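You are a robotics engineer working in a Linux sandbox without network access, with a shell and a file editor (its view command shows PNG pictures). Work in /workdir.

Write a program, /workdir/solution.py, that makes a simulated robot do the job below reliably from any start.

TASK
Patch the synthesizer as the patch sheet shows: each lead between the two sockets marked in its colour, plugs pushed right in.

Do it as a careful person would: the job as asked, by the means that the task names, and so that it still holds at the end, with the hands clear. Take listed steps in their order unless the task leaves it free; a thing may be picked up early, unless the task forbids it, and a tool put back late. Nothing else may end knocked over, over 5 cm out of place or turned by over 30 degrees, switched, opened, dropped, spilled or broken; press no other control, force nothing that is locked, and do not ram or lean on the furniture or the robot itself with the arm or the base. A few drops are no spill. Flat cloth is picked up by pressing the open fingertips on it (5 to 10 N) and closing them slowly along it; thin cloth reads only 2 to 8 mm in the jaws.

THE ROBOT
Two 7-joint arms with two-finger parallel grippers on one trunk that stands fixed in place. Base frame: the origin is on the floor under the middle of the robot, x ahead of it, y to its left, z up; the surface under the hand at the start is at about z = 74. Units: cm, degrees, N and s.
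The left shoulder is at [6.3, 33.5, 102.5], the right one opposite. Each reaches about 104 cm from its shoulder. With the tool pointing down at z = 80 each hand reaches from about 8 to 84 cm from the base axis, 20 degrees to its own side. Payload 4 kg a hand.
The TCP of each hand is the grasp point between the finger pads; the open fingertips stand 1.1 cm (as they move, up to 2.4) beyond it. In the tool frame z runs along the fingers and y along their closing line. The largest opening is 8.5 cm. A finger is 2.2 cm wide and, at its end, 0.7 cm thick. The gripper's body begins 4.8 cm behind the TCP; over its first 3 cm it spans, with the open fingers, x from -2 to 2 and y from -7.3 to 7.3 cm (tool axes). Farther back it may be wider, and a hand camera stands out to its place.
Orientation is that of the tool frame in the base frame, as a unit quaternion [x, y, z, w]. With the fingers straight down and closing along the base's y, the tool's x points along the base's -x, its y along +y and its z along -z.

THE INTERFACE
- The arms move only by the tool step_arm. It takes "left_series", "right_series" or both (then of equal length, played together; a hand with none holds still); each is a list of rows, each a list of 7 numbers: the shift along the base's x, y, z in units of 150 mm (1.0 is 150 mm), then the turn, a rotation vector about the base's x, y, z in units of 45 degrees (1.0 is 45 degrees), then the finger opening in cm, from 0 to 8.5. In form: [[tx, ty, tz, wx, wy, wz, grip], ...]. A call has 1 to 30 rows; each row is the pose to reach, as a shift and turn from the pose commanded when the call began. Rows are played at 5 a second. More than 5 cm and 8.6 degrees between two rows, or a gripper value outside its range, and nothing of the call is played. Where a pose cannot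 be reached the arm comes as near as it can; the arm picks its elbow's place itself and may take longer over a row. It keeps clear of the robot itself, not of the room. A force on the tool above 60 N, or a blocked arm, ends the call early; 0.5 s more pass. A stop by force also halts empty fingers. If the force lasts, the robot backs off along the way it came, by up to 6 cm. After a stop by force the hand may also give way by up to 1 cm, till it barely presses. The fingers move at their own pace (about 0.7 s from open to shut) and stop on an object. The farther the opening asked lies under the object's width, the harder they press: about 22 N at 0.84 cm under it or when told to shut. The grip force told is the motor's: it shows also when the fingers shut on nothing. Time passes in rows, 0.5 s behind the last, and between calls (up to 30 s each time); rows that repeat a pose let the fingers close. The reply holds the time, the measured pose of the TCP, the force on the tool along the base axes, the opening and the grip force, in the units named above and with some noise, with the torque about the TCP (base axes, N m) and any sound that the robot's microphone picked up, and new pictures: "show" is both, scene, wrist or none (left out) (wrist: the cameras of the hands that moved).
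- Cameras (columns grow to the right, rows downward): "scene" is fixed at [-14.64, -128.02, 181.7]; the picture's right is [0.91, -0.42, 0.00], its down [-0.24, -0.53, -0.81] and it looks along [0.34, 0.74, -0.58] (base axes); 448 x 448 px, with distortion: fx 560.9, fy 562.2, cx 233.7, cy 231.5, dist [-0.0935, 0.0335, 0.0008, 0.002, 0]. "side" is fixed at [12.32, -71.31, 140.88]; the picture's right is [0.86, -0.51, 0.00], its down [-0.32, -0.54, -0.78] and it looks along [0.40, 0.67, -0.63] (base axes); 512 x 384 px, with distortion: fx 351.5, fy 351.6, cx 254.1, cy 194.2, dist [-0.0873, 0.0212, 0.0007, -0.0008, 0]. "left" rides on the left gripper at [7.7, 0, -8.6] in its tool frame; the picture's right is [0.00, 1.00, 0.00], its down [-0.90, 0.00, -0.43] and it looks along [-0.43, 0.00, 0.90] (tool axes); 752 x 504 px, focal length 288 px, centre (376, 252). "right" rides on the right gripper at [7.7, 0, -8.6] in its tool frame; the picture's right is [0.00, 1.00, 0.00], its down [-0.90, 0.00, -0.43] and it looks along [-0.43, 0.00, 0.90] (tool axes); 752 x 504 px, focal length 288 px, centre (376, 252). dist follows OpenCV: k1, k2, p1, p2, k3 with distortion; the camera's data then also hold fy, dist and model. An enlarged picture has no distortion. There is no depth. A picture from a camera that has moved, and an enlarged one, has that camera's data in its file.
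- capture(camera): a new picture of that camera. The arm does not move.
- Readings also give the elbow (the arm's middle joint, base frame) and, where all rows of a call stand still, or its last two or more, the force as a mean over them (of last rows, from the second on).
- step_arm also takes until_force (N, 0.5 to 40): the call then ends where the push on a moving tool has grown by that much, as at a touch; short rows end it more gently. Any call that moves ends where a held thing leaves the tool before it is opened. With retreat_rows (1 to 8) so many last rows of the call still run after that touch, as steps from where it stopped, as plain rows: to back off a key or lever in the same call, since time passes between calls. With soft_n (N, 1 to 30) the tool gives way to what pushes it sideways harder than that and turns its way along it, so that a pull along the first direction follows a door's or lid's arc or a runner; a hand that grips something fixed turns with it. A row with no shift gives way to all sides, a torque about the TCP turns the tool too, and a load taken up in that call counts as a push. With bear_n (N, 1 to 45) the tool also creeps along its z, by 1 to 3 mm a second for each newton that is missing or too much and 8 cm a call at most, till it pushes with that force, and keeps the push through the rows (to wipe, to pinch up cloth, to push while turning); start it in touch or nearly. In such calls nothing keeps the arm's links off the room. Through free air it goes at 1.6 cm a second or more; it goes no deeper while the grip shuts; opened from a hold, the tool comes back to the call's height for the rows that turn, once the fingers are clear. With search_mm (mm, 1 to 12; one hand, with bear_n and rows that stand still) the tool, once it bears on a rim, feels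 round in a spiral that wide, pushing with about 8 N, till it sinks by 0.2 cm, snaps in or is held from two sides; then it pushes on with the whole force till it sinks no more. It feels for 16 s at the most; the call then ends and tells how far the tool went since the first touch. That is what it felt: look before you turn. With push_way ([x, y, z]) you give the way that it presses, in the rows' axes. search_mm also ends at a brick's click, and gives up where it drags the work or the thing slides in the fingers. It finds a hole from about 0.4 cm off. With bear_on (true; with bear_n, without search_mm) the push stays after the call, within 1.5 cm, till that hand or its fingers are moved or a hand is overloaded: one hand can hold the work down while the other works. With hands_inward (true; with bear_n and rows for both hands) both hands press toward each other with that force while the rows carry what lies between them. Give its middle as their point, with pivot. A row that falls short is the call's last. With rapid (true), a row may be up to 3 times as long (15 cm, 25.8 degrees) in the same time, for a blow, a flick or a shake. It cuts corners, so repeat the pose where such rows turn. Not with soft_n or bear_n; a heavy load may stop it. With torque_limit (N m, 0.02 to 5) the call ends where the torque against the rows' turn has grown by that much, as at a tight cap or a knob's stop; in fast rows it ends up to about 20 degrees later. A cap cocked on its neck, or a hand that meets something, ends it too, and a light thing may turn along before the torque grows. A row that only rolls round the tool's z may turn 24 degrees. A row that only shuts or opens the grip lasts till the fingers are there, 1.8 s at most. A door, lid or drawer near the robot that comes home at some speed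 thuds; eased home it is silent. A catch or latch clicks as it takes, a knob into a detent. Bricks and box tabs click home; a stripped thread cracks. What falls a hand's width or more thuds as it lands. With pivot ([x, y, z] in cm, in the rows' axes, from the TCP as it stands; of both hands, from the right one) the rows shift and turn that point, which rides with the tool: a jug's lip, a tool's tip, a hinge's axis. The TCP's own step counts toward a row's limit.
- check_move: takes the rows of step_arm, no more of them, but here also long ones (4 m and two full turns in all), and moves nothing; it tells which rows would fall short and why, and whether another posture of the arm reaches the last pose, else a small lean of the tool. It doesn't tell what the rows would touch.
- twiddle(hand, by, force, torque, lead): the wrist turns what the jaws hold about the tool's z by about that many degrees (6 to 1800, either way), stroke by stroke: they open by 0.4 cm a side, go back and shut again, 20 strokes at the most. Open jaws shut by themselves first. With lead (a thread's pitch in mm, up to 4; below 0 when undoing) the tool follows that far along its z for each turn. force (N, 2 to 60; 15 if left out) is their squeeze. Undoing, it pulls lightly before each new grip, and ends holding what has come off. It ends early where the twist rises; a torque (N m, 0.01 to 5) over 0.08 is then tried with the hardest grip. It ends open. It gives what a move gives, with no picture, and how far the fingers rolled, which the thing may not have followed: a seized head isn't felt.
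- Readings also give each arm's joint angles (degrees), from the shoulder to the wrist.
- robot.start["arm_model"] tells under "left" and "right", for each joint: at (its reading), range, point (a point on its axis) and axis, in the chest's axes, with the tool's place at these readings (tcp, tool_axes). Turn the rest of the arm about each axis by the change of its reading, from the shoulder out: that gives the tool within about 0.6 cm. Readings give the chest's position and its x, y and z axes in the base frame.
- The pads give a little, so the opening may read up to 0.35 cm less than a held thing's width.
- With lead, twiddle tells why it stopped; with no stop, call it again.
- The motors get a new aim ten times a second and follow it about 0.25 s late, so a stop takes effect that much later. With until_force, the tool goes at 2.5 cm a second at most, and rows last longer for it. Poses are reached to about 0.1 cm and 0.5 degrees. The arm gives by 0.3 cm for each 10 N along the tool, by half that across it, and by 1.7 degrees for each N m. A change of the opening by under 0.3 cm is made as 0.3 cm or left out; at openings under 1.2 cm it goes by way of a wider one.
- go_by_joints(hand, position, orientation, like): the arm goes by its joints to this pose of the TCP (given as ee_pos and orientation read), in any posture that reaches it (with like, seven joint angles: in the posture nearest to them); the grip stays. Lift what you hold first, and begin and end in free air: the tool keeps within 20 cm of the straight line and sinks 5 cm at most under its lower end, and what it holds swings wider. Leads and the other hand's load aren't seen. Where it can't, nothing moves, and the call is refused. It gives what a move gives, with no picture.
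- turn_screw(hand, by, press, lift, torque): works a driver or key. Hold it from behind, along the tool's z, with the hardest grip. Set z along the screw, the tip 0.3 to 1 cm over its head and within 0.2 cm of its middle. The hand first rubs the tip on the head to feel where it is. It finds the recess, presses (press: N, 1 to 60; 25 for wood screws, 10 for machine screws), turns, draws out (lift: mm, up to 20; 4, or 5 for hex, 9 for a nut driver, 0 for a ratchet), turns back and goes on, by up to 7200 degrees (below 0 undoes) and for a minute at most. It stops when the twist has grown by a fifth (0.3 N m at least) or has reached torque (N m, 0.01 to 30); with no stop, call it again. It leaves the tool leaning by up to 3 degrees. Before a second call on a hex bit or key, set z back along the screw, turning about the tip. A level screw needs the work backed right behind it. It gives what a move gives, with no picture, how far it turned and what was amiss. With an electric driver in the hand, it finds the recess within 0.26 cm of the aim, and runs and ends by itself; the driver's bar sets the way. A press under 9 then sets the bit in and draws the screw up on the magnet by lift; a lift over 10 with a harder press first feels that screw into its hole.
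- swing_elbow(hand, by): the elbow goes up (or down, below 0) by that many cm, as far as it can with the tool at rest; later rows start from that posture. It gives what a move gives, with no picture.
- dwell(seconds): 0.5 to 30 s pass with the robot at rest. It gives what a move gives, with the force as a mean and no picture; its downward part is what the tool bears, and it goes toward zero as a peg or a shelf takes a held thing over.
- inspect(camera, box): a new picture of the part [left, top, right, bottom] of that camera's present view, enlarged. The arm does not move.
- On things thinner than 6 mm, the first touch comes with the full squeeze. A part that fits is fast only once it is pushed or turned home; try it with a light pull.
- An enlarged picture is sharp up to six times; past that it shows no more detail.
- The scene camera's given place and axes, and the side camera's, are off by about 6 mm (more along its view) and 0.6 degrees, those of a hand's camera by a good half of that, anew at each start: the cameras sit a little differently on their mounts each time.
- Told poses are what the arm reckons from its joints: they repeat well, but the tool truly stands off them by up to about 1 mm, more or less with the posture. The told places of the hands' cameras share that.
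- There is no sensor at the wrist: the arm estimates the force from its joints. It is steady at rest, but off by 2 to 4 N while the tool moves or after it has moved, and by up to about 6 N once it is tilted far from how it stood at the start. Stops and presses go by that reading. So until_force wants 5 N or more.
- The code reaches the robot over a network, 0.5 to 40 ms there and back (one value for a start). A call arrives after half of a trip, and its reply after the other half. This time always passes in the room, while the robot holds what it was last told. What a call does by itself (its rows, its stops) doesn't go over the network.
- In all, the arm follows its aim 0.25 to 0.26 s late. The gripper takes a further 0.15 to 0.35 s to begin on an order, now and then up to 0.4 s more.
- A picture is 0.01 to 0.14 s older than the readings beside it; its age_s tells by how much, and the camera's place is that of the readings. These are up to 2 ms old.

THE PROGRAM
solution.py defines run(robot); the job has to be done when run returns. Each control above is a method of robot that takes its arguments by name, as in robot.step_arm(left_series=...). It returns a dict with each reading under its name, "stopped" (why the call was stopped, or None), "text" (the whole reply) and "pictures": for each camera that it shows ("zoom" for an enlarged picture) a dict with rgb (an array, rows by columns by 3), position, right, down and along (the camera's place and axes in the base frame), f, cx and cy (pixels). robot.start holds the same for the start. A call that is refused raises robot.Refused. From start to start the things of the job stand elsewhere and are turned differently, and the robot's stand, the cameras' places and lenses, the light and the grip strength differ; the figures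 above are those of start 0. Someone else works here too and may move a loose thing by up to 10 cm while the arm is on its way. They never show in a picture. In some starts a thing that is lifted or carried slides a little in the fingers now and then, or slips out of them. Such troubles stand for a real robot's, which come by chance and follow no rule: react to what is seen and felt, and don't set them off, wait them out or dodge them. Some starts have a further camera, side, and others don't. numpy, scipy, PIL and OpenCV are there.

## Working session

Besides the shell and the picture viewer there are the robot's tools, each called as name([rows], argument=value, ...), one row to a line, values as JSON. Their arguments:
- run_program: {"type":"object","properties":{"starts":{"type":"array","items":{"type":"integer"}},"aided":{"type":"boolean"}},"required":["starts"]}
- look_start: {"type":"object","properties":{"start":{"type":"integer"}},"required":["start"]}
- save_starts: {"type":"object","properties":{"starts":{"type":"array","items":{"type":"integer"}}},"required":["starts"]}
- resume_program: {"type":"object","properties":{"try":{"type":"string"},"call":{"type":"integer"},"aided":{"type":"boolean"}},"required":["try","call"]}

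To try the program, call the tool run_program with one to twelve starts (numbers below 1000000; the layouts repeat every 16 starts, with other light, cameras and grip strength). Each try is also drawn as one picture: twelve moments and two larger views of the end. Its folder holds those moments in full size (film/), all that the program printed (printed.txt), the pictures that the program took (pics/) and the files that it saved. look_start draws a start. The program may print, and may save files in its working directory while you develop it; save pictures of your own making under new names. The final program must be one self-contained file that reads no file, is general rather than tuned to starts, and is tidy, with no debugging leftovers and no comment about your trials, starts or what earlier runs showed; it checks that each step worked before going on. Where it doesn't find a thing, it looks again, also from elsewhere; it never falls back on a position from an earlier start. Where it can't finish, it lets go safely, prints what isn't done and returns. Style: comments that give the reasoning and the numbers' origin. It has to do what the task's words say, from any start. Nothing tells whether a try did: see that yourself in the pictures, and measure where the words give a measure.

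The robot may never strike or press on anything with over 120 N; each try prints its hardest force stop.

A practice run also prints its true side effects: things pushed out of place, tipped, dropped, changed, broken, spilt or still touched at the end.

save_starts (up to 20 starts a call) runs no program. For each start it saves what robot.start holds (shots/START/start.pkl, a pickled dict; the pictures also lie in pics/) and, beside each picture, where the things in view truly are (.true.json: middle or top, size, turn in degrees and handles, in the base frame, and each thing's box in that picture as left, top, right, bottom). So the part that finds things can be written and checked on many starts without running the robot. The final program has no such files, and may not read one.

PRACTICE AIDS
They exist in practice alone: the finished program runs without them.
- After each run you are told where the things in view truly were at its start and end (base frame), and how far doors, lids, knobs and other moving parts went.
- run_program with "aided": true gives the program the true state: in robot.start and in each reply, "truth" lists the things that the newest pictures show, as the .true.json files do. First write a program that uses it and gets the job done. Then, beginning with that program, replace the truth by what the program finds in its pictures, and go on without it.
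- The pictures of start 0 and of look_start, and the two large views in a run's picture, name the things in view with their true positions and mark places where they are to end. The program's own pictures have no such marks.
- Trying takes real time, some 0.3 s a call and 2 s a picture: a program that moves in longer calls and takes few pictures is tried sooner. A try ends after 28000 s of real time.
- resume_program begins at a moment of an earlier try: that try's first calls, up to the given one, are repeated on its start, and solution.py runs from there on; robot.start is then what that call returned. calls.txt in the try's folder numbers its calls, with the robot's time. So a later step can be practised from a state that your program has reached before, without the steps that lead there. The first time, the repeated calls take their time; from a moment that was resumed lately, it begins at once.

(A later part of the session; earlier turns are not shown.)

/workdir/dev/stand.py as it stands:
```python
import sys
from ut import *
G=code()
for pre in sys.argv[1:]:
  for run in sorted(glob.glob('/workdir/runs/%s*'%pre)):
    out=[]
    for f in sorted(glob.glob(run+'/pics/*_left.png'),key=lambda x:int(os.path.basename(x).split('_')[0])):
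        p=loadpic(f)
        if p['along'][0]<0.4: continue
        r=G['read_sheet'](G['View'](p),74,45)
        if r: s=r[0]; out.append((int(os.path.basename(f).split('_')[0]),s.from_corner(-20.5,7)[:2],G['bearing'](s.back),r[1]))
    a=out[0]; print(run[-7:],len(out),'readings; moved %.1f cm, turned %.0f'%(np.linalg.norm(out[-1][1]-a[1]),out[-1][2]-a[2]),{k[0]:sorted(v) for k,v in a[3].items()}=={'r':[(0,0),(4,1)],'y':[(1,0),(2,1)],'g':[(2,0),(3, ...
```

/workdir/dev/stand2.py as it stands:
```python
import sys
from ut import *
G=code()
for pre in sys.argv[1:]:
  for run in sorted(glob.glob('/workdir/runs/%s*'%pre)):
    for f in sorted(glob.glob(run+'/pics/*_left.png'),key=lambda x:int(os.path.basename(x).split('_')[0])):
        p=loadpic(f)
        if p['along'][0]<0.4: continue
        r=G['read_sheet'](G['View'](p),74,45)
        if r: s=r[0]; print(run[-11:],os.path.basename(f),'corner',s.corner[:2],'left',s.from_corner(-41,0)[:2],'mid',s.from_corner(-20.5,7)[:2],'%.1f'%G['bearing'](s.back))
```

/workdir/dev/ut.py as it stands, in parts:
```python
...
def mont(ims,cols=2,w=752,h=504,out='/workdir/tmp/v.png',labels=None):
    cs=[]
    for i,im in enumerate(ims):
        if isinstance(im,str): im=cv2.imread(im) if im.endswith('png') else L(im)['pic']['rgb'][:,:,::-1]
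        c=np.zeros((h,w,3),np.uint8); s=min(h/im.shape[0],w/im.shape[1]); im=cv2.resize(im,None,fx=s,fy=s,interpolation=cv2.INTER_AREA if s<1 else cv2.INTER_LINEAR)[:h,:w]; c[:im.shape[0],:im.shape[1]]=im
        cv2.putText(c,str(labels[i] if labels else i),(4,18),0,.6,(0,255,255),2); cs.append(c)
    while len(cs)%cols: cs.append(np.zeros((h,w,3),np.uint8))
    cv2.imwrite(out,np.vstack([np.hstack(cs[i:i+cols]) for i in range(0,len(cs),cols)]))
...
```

run_program(starts=[108,109,110,111,112,113,114,115,119,120,121,123])

```text
start 108: the program ran to its end; ended at 1039 s after 449 calls; force stops 0; side effects: none; picture: runs/054_start108/film.png
truly, at the start (base frame, cm): red patch lead middle [43.3, -32.6, 74.3]; red plug middle [33.5, -38.3, 74.7], turned -70.0 degrees; red plug middle [32.2, -34.6, 74.7], turned 110.0 degrees; yellow patch lead middle [48.7, -15.0, 74.4]; yellow plug middle [37.6, -17.0, 74.7], turned -90.0 degrees; yellow plug middle [37.6, -13.0, 74.7], turned 90.0 degrees; green patch lead middle [49.2, -10.3, 74.4]; green plug middle [38.1, -7.8, 74.7], turned -113.0 degrees; green plug middle [39.6, -4.2, 74.7], turned -114.0 degrees; blue patch lead middle [58.8, -40.2, 74.3]; blue plug middle [47.7, -42.2, 74.7], turned -90.0 degrees; blue plug middle [47.7, -38.2, 74.7], turned 90.0 degrees; purple patch lead middle [53.0, -21.3, 74.4]; purple plug middle [42.1, -24.2, 74.7], turned -85.0 degrees; purple plug middle [41.7, -20.2, 74.7], turned 95.0 degrees; synthesizer envelope knob middle [46.2, 9.2, 80.0], turned to 135.0 degrees (shut 0.0, open 270.0)
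truly, at the end (base frame, cm): red patch lead middle [35.7, 20.1, 85.4]; red plug middle [36.2, 30.7, 79.9], turned -174.0 degrees; red plug middle [40.6, 9.4, 79.9], turned -47.0 degrees; yellow patch lead middle [42.4, 25.1, 85.8]; yellow plug middle [41.0, 20.0, 79.9], turned -22.0 degrees; yellow plug middle [36.0, 25.4, 79.9], turned -166.0 degrees; green patch lead middle [33.7, 17.2, 82.8]; green plug middle [35.8, 20.2, 79.9], turned 179.0 degrees; green plug middle [40.8, 14.7, 79.9], turned -8.0 degrees; blue patch lead middle [34.0, 9.4, 83.0]; blue plug middle [35.6, 14.9, 79.9], turned -175.0 degrees; blue plug middle [40.4, 4.1, 79.9], turned -35.0 degrees; purple patch lead middle [38.4, 5.3, 89.0]; purple plug middle [35.2, 4.2, 79.9], turned -63.0 degrees; purple plug middle [35.4, 9.6, 79.9], turned -168.0 degrees; synthesizer amp knob middle [46.0, 3.9, 80.0], turned to 135.0 degrees (shut 0.0, open 270.0)
truly, parts that move: synthesizer envelope knob turns from 0 (shut) to 270 (open) degrees: 135 at the start, 135 to 135 on the way, 135 at the end; synthesizer tone knob turns from 0 (shut) to 270 (open) degrees: 135 at the start, 135 to 135 on the way, 135 at the end; synthesizer filter knob turns from 0 (shut) to 270 (open) degrees: 135 at the start, 135 to 135 on the way, 135 at the end; synthesizer clock knob turns from 0 (shut) to 270 (open) degrees: 135 at the start, 135 to 135 on the way, 135 at the end; synthesizer amp knob turns from 0 (shut) to 270 (open) degrees: 135 at the start, 135 to 135 on the way, 135 at the end; synthesizer wobble knob turns from 0 (shut) to 270 (open) degrees: 135 at the start, 135 to 135 on the way, 135 at the end
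Done: 5 leads are patched as the sheet shows.

start 109: the program ran to its end; ended at 1086 s after 464 calls; force stops 0; side effects: none; picture: runs/054_start109/film.png
truly, at the start (base frame, cm): red patch lead middle [48.7, -27.8, 74.3]; red plug middle [37.8, -30.8, 74.7], turned -86.0 degrees; red plug middle [37.5, -26.8, 74.7], turned 95.0 degrees; yellow patch lead middle [43.7, -9.9, 74.3]; yellow plug middle [32.6, -12.0, 74.7], turned -90.0 degrees; yellow plug middle [32.6, -8.0, 74.7], turned 90.0 degrees; green patch lead middle [53.3, -0.8, 74.3]; green plug middle [42.8, -4.9, 74.7], turned -79.0 degrees; green plug middle [42.0, -1.0, 74.7], turned 101.0 degrees; blue patch lead middle [49.7, -35.8, 74.3]; blue plug middle [38.7, -38.1, 74.7], turned -89.0 degrees; blue plug middle [38.6, -34.2, 74.7], turned 92.0 degrees; purple patch lead middle [43.7, -16.8, 74.3]; purple plug middle [32.6, -18.8, 74.7], turned -90.0 degrees; purple plug middle [32.6, -14.8, 74.7], turned 90.0 degrees; synthesizer amp knob middle [47.3, 10.1, 80.0], turned to 135.0 degrees (shut 0.0, open 270.0)
truly, at the end (base frame, cm): red patch lead middle [40.1, 25.8, 88.1]; red plug middle [41.7, 15.3, 79.9], turned -42.0 degrees; red plug middle [36.4, 36.5, 79.9], turned -169.0 degrees; yellow patch lead middle [42.6, 31.1, 84.9]; yellow plug middle [41.6, 25.9, 79.9], turned -10.0 degrees; yellow plug middle [36.4, 31.2, 79.9], turned -176.0 degrees; green patch lead middle [34.5, 22.8, 83.0]; green plug middle [36.4, 25.9, 79.9], turned -179.0 degrees; green plug middle [41.6, 20.6, 79.9], turned -8.0 degrees; blue patch lead middle [35.0, 15.2, 83.0]; blue plug middle [36.5, 20.6, 79.9], turned 179.0 degrees; blue plug middle [41.7, 10.0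, 79.9], turned -25.0 degrees; purple patch lead middle [40.1, 10.8, 88.1]; purple plug middle [36.5, 10.0, 79.9], turned -52.0 degrees; purple plug middle [36.5, 15.3, 79.9], turned 180.0 degrees; synthesizer amp knob middle [47.3, 10.1, 80.0], turned to 135.0 degrees (shut 0.0, open 270.0)
truly, parts that move: synthesizer amp knob turns from 0 (shut) to 270 (open) degrees: 135 at the start, 135 to 135 on the way, 135 at the end; synthesizer filter knob turns from 0 (shut) to 270 (open) degrees: 135 at the start, 135 to 135 on the way, 135 at the end; synthesizer envelope knob turns from 0 (shut) to 270 (open) degrees: 135 at the start, 135 to 135 on the way, 135 at the end; synthesizer tone knob turns from 0 (shut) to 270 (open) degrees: 135 at the start, 135 to 135 on the way, 135 at the end; synthesizer clock knob turns from 0 (shut) to 270 (open) degrees: 135 at the start, 135 to 135 on the way, 135 at the end; synthesizer wobble knob turns from 0 (shut) to 270 (open) degrees: 135 at the start, 135 to 135 on the way, 135 at the end
Done: 5 leads are patched as the sheet shows.

start 110: the program ran to its end; ended at 1053 s after 455 calls; force stops 0; side effects: none; picture: runs/054_start110/film.png
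truly, at the start (base frame, cm): red patch lead middle [41.6, -25.8, 74.3]; red plug middle [33.2, -33.3, 74.7], turned -59.0 degrees; red plug middle [31.1, -30.0, 74.7], turned 122.0 degrees; yellow patch lead middle [48.7, -10.0, 74.3]; yellow plug middle [37.6, -12.0, 74.7], turned -90.0 degrees; yellow plug middle [37.6, -8.0, 74.7], turned 90.0 degrees; green patch lead middle [52.0, 1.1, 74.3]; green plug middle [41.3, -2.5, 74.7], turned -82.0 degrees; green plug middle [40.7, 1.4, 74.7], turned 99.0 degrees; blue patch lead middle [55.3, -35.0, 74.3]; blue plug middle [44.5, -38.2, 74.7], turned -84.0 degrees; blue plug middle [44.0, -34.3, 74.7], turned 97.0 degrees; purple patch lead middle [48.7, -16.8, 74.3]; purple plug middle [37.6, -18.8, 74.7], turned -90.0 degrees; purple plug middle [37.6, -14.8, 74.7], turned 90.0 degrees; synthesizer envelope knob middle [47.7, 17.8, 80.0], turned to 135.0 degrees (shut 0.0, open 270.0)
truly, at the end (base frame, cm): red patch lead middle [38.8, 30.3, 84.2]; red plug middle [41.7, 40.8, 79.9], turned -175.0 degrees; red plug middle [42.2, 19.0, 79.9], turned -52.0 degrees; yellow patch lead middle [46.9, 33.5, 87.3]; yellow plug middle [44.5, 29.3, 79.9], turned -28.0 degrees; yellow plug middle [40.6, 35.6, 79.9], turned -158.0 degrees; green patch lead middle [37.0, 28.1, 82.5]; green plug middle [39.4, 30.4, 79.9], turned -173.0 degrees; green plug middle [43.3, 24.1, 79.9], turned -20.0 degrees; blue patch lead middle [44.3, 20.0, 85.5]; blue plug middle [41.1, 13.8, 79.9], turned -44.0 degrees; blue plug middle [38.3, 25.3, 79.9], turned -158.0 degrees; purple patch lead middle [33.1, 19.2, 82.3]; purple plug middle [37.1, 20.1, 79.9], turned -173.0 degrees; purple plug middle [36.0, 14.9, 79.9], turned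 -72.0 degrees; synthesizer filter knob middle [48.8, 22.9, 80.0], turned to 135.0 degrees (shut 0.0, open 270.0)
truly, parts that move: synthesizer envelope knob turns from 0 (shut) to 270 (open) degrees: 135 at the start, 135 to 135 on the way, 135 at the end; synthesizer filter knob turns from 0 (shut) to 270 (open) degrees: 135 at the start, 135 to 135 on the way, 135 at the end; synthesizer tone knob turns from 0 (shut) to 270 (open) degrees: 135 at the start, 135 to 135 on the way, 135 at the end; synthesizer clock knob turns from 0 (shut) to 270 (open) degrees: 135 at the start, 135 to 135 on the way, 135 at the end; synthesizer amp knob turns from 0 (shut) to 270 (open) degrees: 135 at the start, 135 to 135 on the way, 135 at the end; synthesizer wobble knob turns from 0 (shut) to 270 (open) degrees: 135 at the start, 135 to 135 on the way, 135 at the end
Done: 5 leads are patched as the sheet shows.

start 111: the program ran to its end; ended at 1053 s after 456 calls; force stops 0; side effects: none; picture: runs/054_start111/film.png
truly, at the start (base frame, cm): red patch lead middle [54.6, -33.3, 74.3]; red plug middle [43.7, -36.2, 74.7], turned -86.0 degrees; red plug middle [43.4, -32.2, 74.7], turned 95.0 degrees; yellow patch lead middle [48.7, -15.0, 74.3]; yellow plug middle [37.6, -17.0, 74.7], turned -90.0 degrees; yellow plug middle [37.6, -13.0, 74.7], turned 90.0 degrees; green patch lead middle [49.9, -0.2, 74.4]; green plug middle [40.2, -6.0, 74.7], turned -68.0 degrees; green plug middle [38.7, -2.4, 74.7], turned 113.0 degrees; blue patch lead middle [53.7, -41.4, 74.3]; blue plug middle [42.6, -43.4, 74.7], turned -90.0 degrees; blue plug middle [42.6, -39.4, 74.7], turned 90.0 degrees; purple patch lead middle [48.7, -21.8, 74.3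]; purple plug middle [37.6, -23.8, 74.7], turned -90.0 degrees; purple plug middle [37.6, -19.8, 74.7], turned 90.0 degrees; synthesizer amp knob middle [54.2, 7.8, 80.1], turned to 135.0 degrees (shut 0.0, open 270.0)
truly, at the end (base frame, cm): red patch lead middle [41.9, 22.6, 85.4]; red plug middle [41.1, 33.2, 79.9], turned -179.0 degrees; red plug middle [48.1, 12.6, 79.9], turned -37.0 degrees; yellow patch lead middle [47.9, 28.0, 86.7]; yellow plug middle [47.2, 23.1, 79.9], turned -15.0 degrees; yellow plug middle [41.5, 27.9, 79.9], turned -159.0 degrees; green patch lead middle [40.1, 19.6, 82.7]; green plug middle [42.0, 22.7, 79.9], turned 180.0 degrees; green plug middle [47.6, 17.8, 79.9], turned 21.0 degrees; blue patch lead middle [41.5, 12.0, 83.1]; blue plug middle [42.5, 17.4, 79.9], turned -175.0 degrees; blue plug middle [48.6, 7.3, 79.9], turned -26.0 degrees; purple patch lead middle [39.3, 10.1, 82.3]; purple plug middle [42.9, 12.1, 79.9], turned -157.0 degrees; purple plug middle [43.4, 6.8, 79.9], turned -58.0 degrees; synthesizer clock knob middle [51.8, 34.2, 80.0], turned to 135.0 degrees (shut 0.0, open 270.0)
truly, parts that move: synthesizer amp knob turns from 0 (shut) to 270 (open) degrees: 135 at the start, 135 to 135 on the way, 135 at the end; synthesizer tone knob turns from 0 (shut) to 270 (open) degrees: 135 at the start, 135 to 135 on the way, 135 at the end; synthesizer filter knob turns from 0 (shut) to 270 (open) degrees: 135 at the start, 135 to 135 on the way, 135 at the end; synthesizer envelope knob turns from 0 (shut) to 270 (open) degrees: 135 at the start, 135 to 135 on the way, 135 at the end; synthesizer clock knob turns from 0 (shut) to 270 (open) degrees: 135 at the start, 135 to 135 on the way, 135 at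 the end; synthesizer wobble knob turns from 0 (shut) to 270 (open) degrees: 135 at the start, 135 to 135 on the way, 135 at the end
Done: 5 leads are patched as the sheet shows.

start 112: the program ran to its end; ended at 1054 s after 457 calls; force stops 0; side effects: none; picture: runs/054_start112/film.png
truly, at the start (base frame, cm): red patch lead middle [54.5, -33.8, 74.4]; red plug middle [43.3, -35.6, 74.7], turned -92.0 degrees; red plug middle [43.5, -31.7, 74.7], turned 88.0 degrees; yellow patch lead middle [48.7, -15.0, 74.3]; yellow plug middle [37.6, -17.0, 74.7], turned -90.0 degrees; yellow plug middle [37.6, -13.0, 74.7], turned 90.0 degrees; green patch lead middle [45.9, -7.5, 74.3]; green plug middle [34.8, -9.8, 74.7], turned -89.0 degrees; green plug middle [34.7, -5.8, 74.7], turned 92.0 degrees; blue patch lead middle [52.6, -40.5, 74.3]; blue plug middle [41.6, -42.9, 74.7], turned -86.0 degrees; blue plug middle [41.3, -39.0, 74.7], turned 94.0 degrees; purple patch lead middle [55.0, -20.9, 74.3]; purple plug middle [44.3, -24.6, 74.7], turned -81.0 degrees; purple plug middle [43.7, -20.7, 74.7], turned 99.0 degrees; synthesizer amp knob middle [46.8, 5.2, 80.0], turned to 135.0 degrees (shut 0.0, open 270.0)
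truly, at the end (base frame, cm): red patch lead middle [44.5, 22.3, 88.3]; red plug middle [43.0, 11.9, 79.9], turned -60.0 degrees; red plug middle [44.2, 33.7, 79.9], turned -166.0 degrees; yellow patch lead middle [39.9, 25.6, 83.0]; yellow plug middle [42.6, 28.6, 79.9], turned -174.0 degrees; yellow plug middle [46.0, 22.1, 79.9], turned -28.0 degrees; green patch lead middle [47.1, 20.8, 87.4]; green plug middle [44.5, 17.0, 79.9], turned -31.0 degrees; green plug middle [41.1, 23.6, 79.9], turned -169.0 degrees; blue patch lead middle [36.6, 13.4, 83.0]; blue plug middle [39.5, 18.5, 79.9], turned -176.0 degrees; blue plug middle [41.4, 6.8, 79.9], turned -51.0 degrees; purple patch lead middle [33.9, 12.4, 82.6]; purple plug middle [38.0, 13.4, 79.9], turned -171.0 degrees; purple plug middle [36.5, 8.3, 79.9], turned -80.0 degrees; synthesizer filter knob middle [49.9, 15.4, 80.0], turned to 135.0 degrees (shut 0.0, open 270.0)
truly, parts that move: synthesizer amp knob turns from 0 (shut) to 270 (open) degrees: 135 at the start, 135 to 135 on the way, 135 at the end; synthesizer tone knob turns from 0 (shut) to 270 (open) degrees: 135 at the start, 135 to 135 on the way, 135 at the end; synthesizer filter knob turns from 0 (shut) to 270 (open) degrees: 135 at the start, 135 to 135 on the way, 135 at the end; synthesizer envelope knob turns from 0 (shut) to 270 (open) degrees: 135 at the start, 135 to 135 on the way, 135 at the end; synthesizer clock knob turns from 0 (shut) to 270 (open) degrees: 135 at the start, 135 to 135 on the way, 135 at the end; synthesizer wobble knob turns from 0 (shut) to 270 (open) degrees: 135 at the start, 135 to 135 on the way, 135 at the end
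Done: 5 leads are patched as the sheet shows.

start 113: the program ran to its end; ended at 1102 s after 477 calls; force stops 0; side effects: none; picture: runs/054_start113/film.png
truly, at the start (base frame, cm): red patch lead middle [50.2, -30.3, 74.3]; red plug middle [38.8, -30.1, 74.7], turned -104.0 degrees; red plug middle [39.8, -26.2, 74.7], turned 77.0 degrees; yellow patch lead middle [43.7, -10.0, 74.3]; yellow plug middle [32.6, -12.0, 74.7], turned -90.0 degrees; yellow plug middle [32.6, -8.0, 74.7], turned 90.0 degrees; green patch lead middle [49.3, 4.4, 74.3]; green plug middle [39.2, -0.6, 74.7], turned -74.0 degrees; green plug middle [38.1, 3.2, 74.7], turned 106.0 degrees; blue patch lead middle [49.1, -36.9, 74.3]; blue plug middle [37.9, -38.0, 74.7], turned -92.0 degrees; blue plug middle [38.0, -34.0, 74.7], turned 88.0 degrees; purple patch lead middle [43.7, -16.8, 74.3]; purple plug middle [32.6, -18.8, 74.7], turned -90.0 degrees; purple plug middle [32.6, -14.8, 74.7], turned 90.0 degrees; synthesizer amp knob middle [46.8, 12.0, 80.0], turned to 135.0 degrees (shut 0.0, open 270.0)
truly, at the end (base frame, cm): red patch lead middle [34.4, 26.9, 84.2]; red plug middle [34.2, 37.7, 79.9], turned -179.0 degrees; red plug middle [40.9, 16.9, 79.9], turned -29.0 degrees; yellow patch lead middle [40.9, 32.6, 85.5]; yellow plug middle [40.1, 27.5, 79.9], turned -6.0 degrees; yellow plug middle [34.6, 32.4, 79.9], turned -172.0 degrees; green patch lead middle [33.2, 24.9, 82.7]; green plug middle [34.9, 27.1, 79.9], turned 180.0 degrees; green plug middle [40.5, 22.2, 79.9], turned -7.0 degrees; blue patch lead middle [34.3, 16.5, 83.0]; blue plug middle [35.3, 21.8, 79.9], turned -178.0 degrees; blue plug middle [41.3, 11.6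, 79.9], turned -30.0 degrees; purple patch lead middle [39.2, 12.7, 88.8]; purple plug middle [36.1, 11.3, 79.9], turned -56.0 degrees; purple plug middle [35.7, 16.6, 79.9], turned -172.0 degrees; synthesizer amp knob middle [46.8, 12.0, 80.0], turned to 135.0 degrees (shut 0.0, open 270.0)
truly, parts that move: synthesizer amp knob turns from 0 (shut) to 270 (open) degrees: 135 at the start, 135 to 135 on the way, 135 at the end; synthesizer filter knob turns from 0 (shut) to 270 (open) degrees: 135 at the start, 135 to 135 on the way, 135 at the end; synthesizer tone knob turns from 0 (shut) to 270 (open) degrees: 135 at the start, 135 to 135 on the way, 135 at the end; synthesizer envelope knob turns from 0 (shut) to 270 (open) degrees: 135 at the start, 135 to 135 on the way, 135 at the end; synthesizer clock knob turns from 0 (shut) to 270 (open) degrees: 135 at the start, 135 to 135 on the way, 135 at the end; synthesizer wobble knob turns from 0 (shut) to 270 (open) degrees: 135 at the start, 135 to 135 on the way, 135 at the end
Done: 5 leads are patched as the sheet shows.

start 114: the program ran to its end; ended at 1042 s after 449 calls; force stops 0; side effects: none; picture: runs/054_start114/film.png
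truly, at the start (base frame, cm): red patch lead middle [53.1, -32.1, 74.3]; red plug middle [42.3, -35.4, 74.7], turned -84.0 degrees; red plug middle [41.8, -31.5, 74.7], turned 97.0 degrees; yellow patch lead middle [48.7, -15.0, 74.3]; yellow plug middle [37.6, -17.0, 74.7], turned -90.0 degrees; yellow plug middle [37.6, -13.0, 74.7], turned 90.0 degrees; green patch lead middle [45.5, -7.9, 74.3]; green plug middle [34.4, -10.0, 74.7], turned -90.0 degrees; green plug middle [34.3, -6.0, 74.7], turned 91.0 degrees; blue patch lead middle [49.5, -41.3, 74.3]; blue plug middle [38.5, -43.5, 74.7], turned -89.0 degrees; blue plug middle [38.4, -39.5, 74.7], turned 91.0 degrees; purple patch lead middle [47.2, -23.3, 74.3]; purple plug middle [35.9, -24.3, 74.7], turned -96.0 degrees; purple plug middle [36.3, -20.3, 74.7], turned 85.0 degrees; synthesizer amp knob middle [44.5, 5.6, 80.0], turned to 135.0 degrees (shut 0.0, open 270.0)
truly, at the end (base frame, cm): red patch lead middle [40.0, 22.3, 88.3]; red plug middle [39.9, 11.8, 79.9], turned -55.0 degrees; red plug middle [38.5, 33.6, 79.9], turned -166.0 degrees; yellow patch lead middle [35.2, 25.1, 83.0]; yellow plug middle [37.6, 28.3, 79.9], turned -168.0 degrees; yellow plug middle [41.8, 22.2, 79.9], turned -29.0 degrees; green patch lead middle [42.9, 21.4, 87.7]; green plug middle [40.8, 17.0, 79.9], turned -27.0 degrees; green plug middle [36.7, 23.1, 79.9], turned -163.0 degrees; blue patch lead middle [33.5, 12.4, 83.0]; blue plug middle [35.7, 17.9, 79.9], turned -167.0 degrees; blue plug middle [39.0, 6.6, 79.9], turned -49.0 degrees; purple patch lead middle [37.3, 7.9, 88.9]; purple plug middle [33.9, 7.5, 79.9], turned -71.0 degrees; purple plug middle [34.8, 12.7, 79.9], turned -165.0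 degrees; synthesizer amp knob middle [44.5, 5.6, 80.0], turned to 135.0 degrees (shut 0.0, open 270.0)
truly, parts that move: synthesizer amp knob turns from 0 (shut) to 270 (open) degrees: 135 at the start, 135 to 135 on the way, 135 at the end; synthesizer tone knob turns from 0 (shut) to 270 (open) degrees: 135 at the start, 135 to 135 on the way, 135 at the end; synthesizer filter knob turns from 0 (shut) to 270 (open) degrees: 135 at the start, 135 to 135 on the way, 135 at the end; synthesizer envelope knob turns from 0 (shut) to 270 (open) degrees: 135 at the start, 135 to 135 on the way, 135 at the end; synthesizer clock knob turns from 0 (shut) to 270 (open) degrees: 135 at the start, 135 to 135 on the way, 135 at the end; synthesizer wobble knob turns from 0 (shut) to 270 (open) degrees: 135 at the start, 135 to 135 on the way, 135 at the end
Done: 5 leads are patched as the sheet shows.

start 115: the program ran to its end; ended at 1097 s after 468 calls; force stops 0; side effects: none; picture: runs/054_start115/film.png
truly, at the start (base frame, cm): red patch lead middle [44.5, -25.9, 74.3]; red plug middle [33.7, -29.8, 74.7], turned -84.0 degrees; red plug middle [33.3, -25.9, 74.7], turned 96.0 degrees; yellow patch lead middle [48.7, -5.2, 74.5]; yellow plug middle [37.6, -6.9, 74.7], turned -90.0 degrees; yellow plug middle [37.6, -3.0, 74.7], turned -90.0 degrees; green patch lead middle [58.0, -3.1, 74.3]; green plug middle [46.9, -4.9, 74.7], turned -91.0 degrees; green plug middle [46.9, -1.0, 74.7], turned 90.0 degrees; blue patch lead middle [53.7, -31.4, 74.3]; blue plug middle [42.6, -33.4, 74.7], turned -90.0 degrees; blue plug middle [42.7, -29.7, 74.7], turned 93.0 degrees; purple patch lead middle [48.7, -11.8, 74.3]; purple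 plug middle [37.6, -13.8, 74.7], turned -90.0 degrees; purple plug middle [37.6, -9.8, 74.7], turned 90.0 degrees; synthesizer amp knob middle [51.7, 17.3, 80.0], turned to 135.0 degrees (shut 0.0, open 270.0)
truly, at the end (base frame, cm): red patch lead middle [39.3, 29.8, 87.4]; red plug middle [44.5, 20.0, 79.9], turned -17.0 degrees; red plug middle [31.6, 37.7, 79.9], turned -168.0 degrees; yellow patch lead middle [39.5, 34.5, 86.5]; yellow plug middle [40.5, 29.8, 79.9], turned 10.0 degrees; yellow plug middle [33.7, 32.8, 79.9], turned -172.0 degrees; green patch lead middle [41.5, 29.7, 86.8]; green plug middle [42.5, 24.9, 79.9], turned 7.0 degrees; green plug middle [35.7, 27.9, 79.9], turned -169.0 degrees; blue patch lead middle [44.3, 20.3, 88.1]; blue plug middle [46.5, 15.1, 79.9], turned -13.0 degrees; blue plug middle [37.7, 23.0, 79.9], turned -165.0 degrees; purple patch lead middle [44.2, 15.3, 88.8]; purple plug middle [41.7, 13.2, 79.9], turned -38.0 degrees; purple plug middle [39.7, 18.1, 79.9], turned -167.0 degrees; synthesizer filter knob middle [47.7, 27.1, 80.0], turned to 135.0 degrees (shut 0.0, open 270.0)
truly, parts that move: synthesizer amp knob turns from 0 (shut) to 270 (open) degrees: 135 at the start, 135 to 135 on the way, 135 at the end; synthesizer filter knob turns from 0 (shut) to 270 (open) degrees: 135 at the start, 135 to 135 on the way, 135 at the end; synthesizer envelope knob turns from 0 (shut) to 270 (open) degrees: 135 at the start, 135 to 135 on the way, 135 at the end; synthesizer tone knob turns from 0 (shut) to 270 (open) degrees: 135 at the start, 135 to 135 on the way, 135 at the end; synthesizer clock knob turns from 0 (shut) to 270 (open) degrees: 135 at the start, 135 to 135 on the way, 135 at the end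; synthesizer wobble knob turns from 0 (shut) to 270 (open) degrees: 135 at the start, 135 to 135 on the way, 135 at the end
Done: 5 leads are patched as the sheet shows.

start 119: the program ran to its end; ended at 1284 s after 530 calls; force stops 0; side effects: none; picture: runs/054_start119/film.png
truly, at the start (base frame, cm): red patch lead middle [48.8, -18.4, 74.3]; red plug middle [37.7, -20.5, 74.7], turned -90.0 degrees; red plug middle [37.7, -16.5, 74.7], turned 91.0 degrees; yellow patch lead middle [43.7, 0.0, 74.3]; yellow plug middle [32.6, -2.0, 74.7], turned -90.0 degrees; yellow plug middle [32.6, 2.0, 74.7], turned 90.0 degrees; green patch lead middle [53.9, 12.3, 74.4]; green plug middle [43.2, 8.1, 74.7], turned -79.0 degrees; green plug middle [42.5, 12.0, 74.7], turned 101.0 degrees; blue patch lead middle [49.2, -25.7, 74.3]; blue plug middle [38.1, -27.5, 74.7], turned -91.0 degrees; blue plug middle [38.1, -23.6, 74.7], turned 89.0 degrees; purple patch lead middle [45.2, -7.4, 74.3]; purple plug middle [34.1, -9.5, 74.7], turned -90.0 degrees; purple plug middle [34.1, -5.5, 74.7], turned 91.0 degrees; synthesizer envelope knob middle [46.2, 26.4, 80.0], turned to 135.0 degrees (shut 0.0, open 270.0)
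truly, at the end (base frame, cm): red patch lead middle [37.9, 38.7, 85.7]; red plug middle [39.6, 49.2, 79.9], turned -169.0 degrees; red plug middle [40.7, 27.4, 79.9], turned -57.0 degrees; yellow patch lead middle [36.1, 41.0, 83.0]; yellow plug middle [38.6, 44.0, 79.9], turned 178.0 degrees; yellow plug middle [42.7, 37.8, 79.9], turned -23.0 degrees; green patch lead middle [36.3, 32.3, 82.7]; green plug middle [37.6, 38.8, 79.9], turned 170.0 degrees; green plug middle [41.7, 32.6, 79.9], turned 138.0 degrees; blue patch lead middle [34.3, 28.2, 83.0]; blue plug middle [36.6, 33.6, 79.9], turned -168.0 degrees; blue plug middle [39.8, 22.2, 79.9], turned -46.0 degrees; purple patch lead middle [38.0, 23.5, 88.9]; purple plug middle [34.6, 23.1, 79.9], turned -77.0 degrees; purple plug middle [35.7, 28.4, 79.9], turned -170.0 degrees; synthesizer amp knob middle [45.3, 21.1, 80.0], turned to 135.0 degrees (shut 0.0, open 270.0)
truly, parts that move: synthesizer envelope knob turns from 0 (shut) to 270 (open) degrees: 135 at the start, 135 to 135 on the way, 135 at the end; synthesizer amp knob turns from 0 (shut) to 270 (open) degrees: 135 at the start, 135 to 135 on the way, 135 at the end; synthesizer filter knob turns from 0 (shut) to 270 (open) degrees: 135 at the start, 135 to 135 on the way, 135 at the end; synthesizer tone knob turns from 0 (shut) to 270 (open) degrees: 135 at the start, 135 to 135 on the way, 135 at the end; synthesizer clock knob turns from 0 (shut) to 270 (open) degrees: 135 at the start, 135 to 135 on the way, 135 at the end; synthesizer wobble knob turns from 0 (shut) to 270 (open) degrees: 135 at the start, 135 to 135 on the way, 135 at the end
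Done: 5 leads are patched as the sheet shows.

start 120: the program ran to its end; ended at 1093 s after 471 calls; force stops 0; side effects: none; picture: runs/054_start120/film.png
truly, at the start (base frame, cm): red patch lead middle [54.0, -32.2, 74.3]; red plug middle [43.0, -29.8, 74.7], turned -117.0 degrees; red plug middle [44.5, -26.1, 74.7], turned 68.0 degrees; yellow patch lead middle [43.7, -10.0, 74.3]; yellow plug middle [32.6, -12.0, 74.7], turned -90.0 degrees; yellow plug middle [32.6, -8.0, 74.7], turned 90.0 degrees; green patch lead middle [40.5, 4.2, 74.3]; green plug middle [31.8, -3.1, 74.7], turned -58.0 degrees; green plug middle [29.8, 0.2, 74.7], turned 122.0 degrees; blue patch lead middle [40.4, -32.3, 74.3]; blue plug middle [31.2, -38.8, 74.7], turned -65.0 degrees; blue plug middle [29.5, -35.2, 74.7], turned 116.0 degrees; purple patch lead middle [44.4, -17.8, 74.3]; purple plug middle [33.3, -19.3, 74.7], turned -93.0 degrees; purple plug middle [33.4, -15.4, 74.7], turned 88.0 degrees; synthesizer amp knob middle [48.5, 12.9, 80.1], turned to 135.0 degrees (shut 0.0, open 270.0)
truly, at the end (base frame, cm): red patch lead middle [36.3, 25.9, 87.4]; red plug middle [41.7, 16.4, 79.9], turned -41.0 degrees; red plug middle [31.0, 35.5, 79.9], turned -175.0 degrees; yellow patch lead middle [38.5, 31.5, 86.4]; yellow plug middle [38.8, 26.7, 79.9], turned 4.0 degrees; yellow plug middle [32.4, 30.4, 79.9], turned -175.0 degrees; green patch lead middle [39.1, 26.6, 86.6]; green plug middle [40.3, 21.5, 79.9], turned -52.0 degrees; green plug middle [33.8, 25.3, 79.9], turned -147.0 degrees; blue patch lead middle [35.7, 14.3, 83.8]; blue plug middle [35.3, 20.1, 79.9], turned -176.0 degrees; blue plug middle [43.1, 11.3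, 79.9], turned -15.0 degrees; purple patch lead middle [41.4, 11.9, 88.0]; purple plug middle [38.1, 9.9, 79.9], turned -35.0 degrees; purple plug middle [36.7, 15.0, 79.9], turned -179.0 degrees; synthesizer envelope knob middle [47.1, 17.9, 80.0], turned to 135.0 degrees (shut 0.0, open 270.0)
truly, parts that move: synthesizer amp knob turns from 0 (shut) to 270 (open) degrees: 135 at the start, 135 to 135 on the way, 135 at the end; synthesizer filter knob turns from 0 (shut) to 270 (open) degrees: 135 at the start, 135 to 135 on the way, 135 at the end; synthesizer envelope knob turns from 0 (shut) to 270 (open) degrees: 135 at the start, 135 to 135 on the way, 135 at the end; synthesizer tone knob turns from 0 (shut) to 270 (open) degrees: 135 at the start, 135 to 135 on the way, 135 at the end; synthesizer clock knob turns from 0 (shut) to 270 (open) degrees: 135 at the start, 135 to 135 on the way, 135 at the end; synthesizer wobble knob turns from 0 (shut) to 270 (open) degrees: 135 at the start, 135 to 135 on the way, 135 at the end
Setback: green hand_over_first: the lead is caught on something.
Done: 5 leads are patched as the sheet shows.

start 121: the program ran to its end; ended at 1196 s after 507 calls; force stops 0; side effects: none; picture: runs/054_start121/film.png
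truly, at the start (base frame, cm): red patch lead middle [50.5, -33.8, 74.3]; red plug middle [39.4, -35.7, 74.7], turned -91.0 degrees; red plug middle [39.4, -31.7, 74.7], turned 90.0 degrees; yellow patch lead middle [48.7, -14.9, 74.3]; yellow plug middle [37.6, -17.0, 74.7], turned -90.0 degrees; yellow plug middle [37.6, -13.0, 74.7], turned 90.0 degrees; green patch lead middle [60.7, -4.7, 74.3]; green plug middle [49.9, -7.9, 74.7], turned -83.0 degrees; green plug middle [49.4, -4.0, 74.7], turned 98.0 degrees; blue patch lead middle [53.7, -41.4, 74.3]; blue plug middle [42.6, -43.4, 74.7], turned -90.0 degrees; blue plug middle [42.6, -39.4, 74.7], turned 90.0 degrees; purple patch lead middle [48.7, -21.8, 74.3]; purple plug middle [37.6, -23.8, 74.7], turned -90.0 degrees; purple plug middle [37.6, -19.8, 74.7], turned 90.0 degrees; synthesizer amp knob middle [52.4, 8.9, 80.0], turned to 135.0 degrees (shut 0.0, open 270.0)
truly, at the end (base frame, cm): red patch lead middle [41.4, 21.9, 87.9]; red plug middle [45.4, 12.3, 79.9], turned -31.0 degrees; red plug middle [34.1, 31.0, 79.9], turned -162.0 degrees; yellow patch lead middle [41.8, 27.3, 86.5]; yellow plug middle [42.2, 22.4, 79.9], turned 3.0 degrees; yellow plug middle [35.7, 25.9, 79.9], turned -168.0 degrees; green patch lead middle [36.0, 18.1, 83.2]; green plug middle [37.3, 20.9, 79.9], turned -177.0 degrees; green plug middle [43.8, 17.4, 79.9], turned 1.0 degrees; blue patch lead middle [39.6, 10.4, 83.3]; blue plug middle [38.9, 15.8, 79.9], turned -177.0 degrees; blue plug middle [47.0, 7.3, 79.9], turned -13.0 degrees; purple patch lead middle [36.9, 8.7, 82.8]; purple plug middle [40.5, 10.7, 79.9], turned -172.0 degrees; purple plug middle [42.1, 5.7, 79.9], turned -44.0 degrees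; synthesizer envelope knob middle [50.8, 14.0, 80.0], turned to 135.0 degrees (shut 0.0, open 270.0)
truly, parts that move: synthesizer amp knob turns from 0 (shut) to 270 (open) degrees: 135 at the start, 135 to 135 on the way, 135 at the end; synthesizer tone knob turns from 0 (shut) to 270 (open) degrees: 135 at the start, 135 to 135 on the way, 135 at the end; synthesizer filter knob turns from 0 (shut) to 270 (open) degrees: 135 at the start, 135 to 135 on the way, 135 at the end; synthesizer envelope knob turns from 0 (shut) to 270 (open) degrees: 135 at the start, 135 to 135 on the way, 135 at the end; synthesizer clock knob turns from 0 (shut) to 270 (open) degrees: 135 at the start, 135 to 135 on the way, 135 at the end; synthesizer wobble knob turns from 0 (shut) to 270 (open) degrees: 135 at the start, 135 to 135 on the way, 135 at the end
Done: 5 leads are patched as the sheet shows.

start 123: the program ran to its end; ended at 1609 s after 674 calls; force stops 0; side effects: none; picture: runs/054_start123/film.png
truly, at the start (base frame, cm): red patch lead middle [60.8, -34.9, 74.3]; red plug middle [49.5, -35.7, 74.7], turned -97.0 degrees; red plug middle [50.0, -31.8, 74.7], turned 83.0 degrees; yellow patch lead middle [58.7, -15.0, 74.3]; yellow plug middle [47.6, -17.0, 74.7], turned -90.0 degrees; yellow plug middle [47.6, -13.0, 74.7], turned 90.0 degrees; green patch lead middle [71.1, -10.5, 74.5]; green plug middle [59.9, -10.4, 74.7], turned -96.0 degrees; green plug middle [60.4, -6.5, 74.7], turned 84.0 degrees; blue patch lead middle [63.7, -41.6, 74.4]; blue plug middle [52.6, -43.4, 74.7], turned -90.0 degrees; blue plug middle [52.6, -39.4, 74.7], turned 90.0 degrees; purple patch lead middle [60.5, -22.9, 74.3]; purple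 plug middle [49.3, -24.2, 74.7], turned -94.0 degrees; purple plug middle [49.5, -20.3, 74.7], turned 87.0 degrees; synthesizer amp knob middle [58.2, 3.6, 80.0], turned to 135.0 degrees (shut 0.0, open 270.0)
truly, at the end (base frame, cm): red patch lead middle [48.3, 19.7, 85.8]; red plug middle [47.8, 30.3, 79.9], turned -175.0 degrees; red plug middle [52.7, 9.0, 79.9], turned -41.0 degrees; yellow patch lead middle [45.8, 21.7, 83.0]; yellow plug middle [47.7, 25.0, 79.9], turned -174.0 degrees; yellow plug middle [52.9, 19.6, 79.9], turned -14.0 degrees; green patch lead middle [46.6, 15.1, 83.1]; green plug middle [52.8, 14.3, 79.9], turned 161.0 degrees; green plug middle [47.7, 19.7, 79.9], turned -3.0 degrees; blue patch lead middle [53.7, 10.0, 87.2]; blue plug middle [52.6, 3.7, 79.9], turned -36.0 degrees; blue plug middle [47.6, 14.4, 79.9], turned -170.0 degrees; purple patch lead middle [43.9, 7.8, 82.3]; purple plug middle [47.5, 9.1, 79.9], turned -164.0 degrees; purple plug middle [47.4, 3.8, 79.9], turned -80.0 degrees; synthesizer clock knob middle [58.6, 30.1, 80.0], turned to 135.0 degrees (shut 0.0, open 270.0)
truly, parts that move: synthesizer amp knob turns from 0 (shut) to 270 (open) degrees: 135 at the start, 135 to 135 on the way, 135 at the end; synthesizer tone knob turns from 0 (shut) to 270 (open) degrees: 135 at the start, 135 to 135 on the way, 135 at the end; synthesizer filter knob turns from 0 (shut) to 270 (open) degrees: 135 at the start, 135 to 135 on the way, 135 at the end; synthesizer envelope knob turns from 0 (shut) to 270 (open) degrees: 135 at the start, 135 to 135 on the way, 135 at the end; synthesizer clock knob turns from 0 (shut) to 270 (open) degrees: 135 at the start, 135 to 135 on the way, 135 at the end; synthesizer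 wobble knob turns from 0 (shut) to 270 (open) degrees: 135 at the start, 135 to 135 on the way, 135 at the end
Setback: green catch: the free plug was not seen hanging.
Setback: green catch: the free plug was not seen hanging.
Setback: green catch: the free plug was not seen hanging.
Setback: green pick: the fingers came down on something.
Setback: green pick: the fingers came down on something.
Setback: green pick: the fingers came down on something.
Setback: green pick: the plug was not seen again from close by.
Done: 5 leads are patched as the sheet shows.
```

```bash
cd /workdir/dev; cat grid.py; python3 grid.py <<'E'
108: 36.2 30.7 40.6 9.4 41.0 20.0 36.0 25.4 35.8 20.2 40.8 14.7 35.6 14.9 40.4 4.1 35.2 4.2 35.4 9.6
109: 41.7 15.3 36.4 36.5 41.6 25.9 36.4 31.2 36.4 25.9 41.6 20.6 36.5 20.6 41.7 10.0 36.5 10.0 36.5 15.3
110: 41.7 40.8 42.2 19.0 44.5 29.3 40.6 35.6 39.4 30.4 43.3 24.1 41.1 13.8 38.3 25.3 37.1 20.1 36.0 14.9
111: 41.1 33.2 48.1 12.6 47.2 23.1 41.5 27.9 42.0 22.7 47.6 17.8 42.5 17.4 48.6 7.3 42.9 12.1 43.4 6.8
112: 43.0 11.9 44.2 33.7 42.6 28.6 46.0 22.1 44.5 17.0 41.1 23.6 39.5 18.5 41.4 6.8 38.0 13.4 36.5 8.3
113: 34.2 37.7 40.9 16.9 40.1 27.5 34.6 32.4 34.9 27.1 40.5 22.2 35.3 21.8 41.3 11.6 36.1 11.3 35.7 16.6
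114: 39.9 11.8 38.5 33.6 37.6 28.3 41.8 22.2 40.8 17.0 36.7 23.1 35.7 17.9 39.0 6.6 33.9 7.5 34.8 12.7
115: 44.5 20.0 31.6 37.7 40.5 29.8 33.7 32.8 42.5 24.9 35.7 27.9 46.5 15.1 37.7 23.0 41.7 13.2 39.7 18.1
119: 39.6 49.2 40.7 27.4 38.6 44.0 42.7 37.8 37.6 38.8 41.7 32.6 36.6 33.6 39.8 22.2 34.6 23.1 35.7 28.4
120: 41.7 16.4 31.0 35.5 38.8 26.7 32.4 30.4 40.3 21.5 33.8 25.3 35.3 20.1 43.1 11.3 38.1 9.9 36.7 15.0
121: 45.4 12.3 34.1 31.0 42.2 22.4 35.7 25.9 37.3 20.9 43.8 17.4 38.9 15.8 47.0 7.3 40.5 10.7 42.1 5.7
123: 47.8 30.3 52.7 9.0 47.7 25.0 52.9 19.6 52.8 14.3 47.7 19.7 52.6 3.7 47.6 14.4 47.5 9.1 47.4 3.8
E
python3 stand.py 054; python3 stand2.py 054_start123 054_start119; ls ../runs/054_start123/pics | sed -n 25,90p | tr '\n' ' '
```

```text
import numpy as np,itertools,sys
WANT={'r':[(0,0),(4,1)],'y':[(1,0),(2,1)],'g':[(2,0),(3,1)],'b':[(3,0),(5,1)],'p':[(4,0),(5,0)]}
def check(name,txt):
    v=np.array(txt.split(),float).reshape(5,2,2); best=9e9
    G=np.array([[(r*5.2,-c*5.3) for c,r in WANT[k]] for k in 'rygbp']).reshape(10,2)
    for fl in itertools.product((0,1),repeat=5):
        P=np.array([p[::-1] if f else p for p,f in zip(v,fl)]).reshape(10,2)
        a,b=G-G.mean(0),P-P.mean(0); t=np.arctan2((a[:,0]*b[:,1]-a[:,1]*b[:,0]).sum(),(a*b).sum())
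        R=np.array([[np.cos(t),-np.sin(t)],[np.sin(t),np.cos(t)]]); e=np.linalg.norm(a@R.T-b,axis=1).max()
        if abs(t)<1.2: best=min(best,e)
    print(name,'worst plug off its socket: %.2f cm'%best)
for l in sys.stdin:
    if l.strip(): n,t=l.split(':'); check(n,t)
108 worst plug off its socket: 0.08 cm
109 worst plug off its socket: 0.05 cm
110 worst plug off its socket: 0.06 cm
111 worst plug off its socket: 0.06 cm
112 worst plug off its socket: 0.07 cm
113 worst plug off its socket: 0.05 cm
114 worst plug off its socket: 0.05 cm
115 worst plug off its socket: 0.07 cm
119 worst plug off its socket: 0.08 cm
120 worst plug off its socket: 0.08 cm
121 worst plug off its socket: 0.06 cm
123 worst plug off its socket: 0.05 cm
tart108 1 readings; moved 0.0 cm, turned 0 True
tart109 2 readings; moved 0.1 cm, turned 0 True
tart110 1 readings; moved 0.0 cm, turned 0 True
tart111 1 readings; moved 0.0 cm, turned 0 True
tart112 1 readings; moved 0.0 cm, turned 0 True
tart113 2 readings; moved 0.0 cm, turned 0 True
tart114 1 readings; moved 0.0 cm, turned 0 True
tart115 2 readings; moved 0.0 cm, turned 0 True
tart119 4 readings; moved 1.3 cm, turned 7 True
tart120 1 readings; moved 0.0 cm, turned 0 True
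tart121 3 readings; moved 0.0 cm, turned -0 True
tart123 4 readings; moved 0.9 cm, turned 6 True
54_start123 012_left.png corner [ 69.28 -11.21] left [73.1  29.62] mid [78.16  8.55] -5.4
54_start123 152_left.png corner [ 69.27 -11.19] left [73.11 29.63] mid [78.16  8.57] -5.4
54_start123 225_left.png corner [ 69.53 -11.6 ] left [65.93 29.24] mid [74.71  9.44] 5.0
54_start123 231_left.png corner [ 70.87 -11.19] left [70.65 29.81] mid [77.76  9.35] 0.3
54_start119 014_left.png corner [57.93  2.68] left [64.22 43.2 ] mid [67.99 21.87] -8.8
54_start119 159_left.png corner [57.96  2.69] left [64.22 43.21] mid [68.01 21.88] -8.8
54_start119 225_left.png corner [58.5   2.17] left [54.02 42.92] mid [63.22 23.31] 6.3
54_start119 233_left.png corner [60.55  2.83] left [61.55 43.82] mid [68.05 23.16] -1.4
045_right.json 045_right.png 048_right.json 048_right.png 053_zoom.json 053_zoom.png 055_zoom.json 055_zoom.png 072_zoom.json 072_zoom.png 074_zoom.json 074_zoom.png 088_zoom.json 088_zoom.png 090_zoom.json 090_zoom.png 098_left.json 098_left.png 099_zoom.json 099_zoom.png 102_zoom.json 102_zoom.png 116_zoom.json 116_zoom.png 118_zoom.json 118_zoom.png 129_left.json 129_left.png 130_zoom.json 130_zoom.png 132_zoom.json 132_zoom.png 147_right.json 147_right.png 152_left.json 152_left.png 158_right.json 158_right.png 164_zoom.json 164_zoom.png 166_zoom.json 166_zoom.png 225_left.json 225_left.png 231_left.json 231_left.png 237_right.json 237_right.png 241_zoom.json 241_zoom.png 243_zoom.json 243_zoom.png 252_zoom.json 252_zoom.png 255_zoom.json 255_zoom.png 266_zoom.json 266_zoom.png 268_zoom.json 268_zoom.png 277_zoom.json 277_zoom.png 279_zoom.json 279_zoom.png 287_zoom.json 287_zoom.png 
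```

View /workdir/runs/054_start123/film.png

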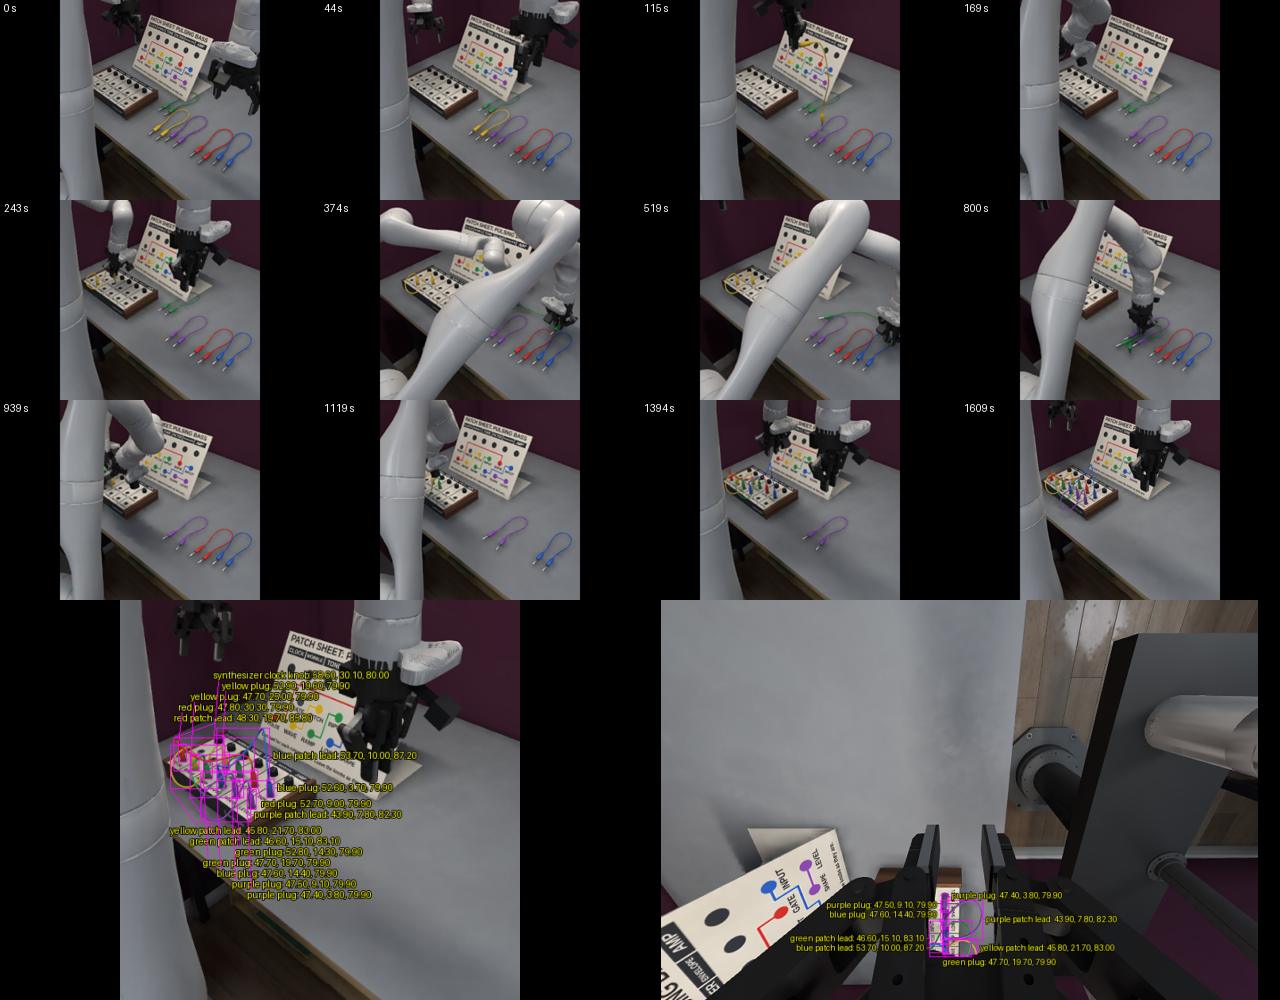

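```bash
cd /workdir/dev; ls ../runs/054_start123/pics/*.png | sed -n 36,64p | xargs -n1 basename | tr '\n' ' '; python3 - <<'E'
from ut import *
fs=sorted(glob.glob('../runs/054_start123/pics/*.png'))
fs=[f for f in fs if 236<=int(os.path.basename(f)[:3])<=330]
print([os.path.basename(f) for f in fs])
mont(fs[:20],cols=5,w=380,h=280,labels=[os.path.basename(f)[:-4] for f in fs[:20]])
E
```

```text
237_right.png 241_zoom.png 243_zoom.png 252_zoom.png 255_zoom.png 266_zoom.png 268_zoom.png 277_zoom.png 279_zoom.png 287_zoom.png 289_zoom.png 305_right.png 309_zoom.png 312_zoom.png 324_right.png 328_zoom.png 330_zoom.png 341_right.png 346_zoom.png 348_zoom.png 359_right.png 375_right.png 378_zoom.png 380_zoom.png 386_right.png 389_zoom.png 391_zoom.png 400_zoom.png 402_zoom.png ['237_right.png', '241_zoom.png', '243_zoom.png', '252_zoom.png', '255_zoom.png', '266_zoom.png', '268_zoom.png', '277_zoom.png', '279_zoom.png', '287_zoom.png', '289_zoom.png', '305_right.png', '309_zoom.png', '312_zoom.png', '324_right.png', '328_zoom.png', '330_zoom.png']
```

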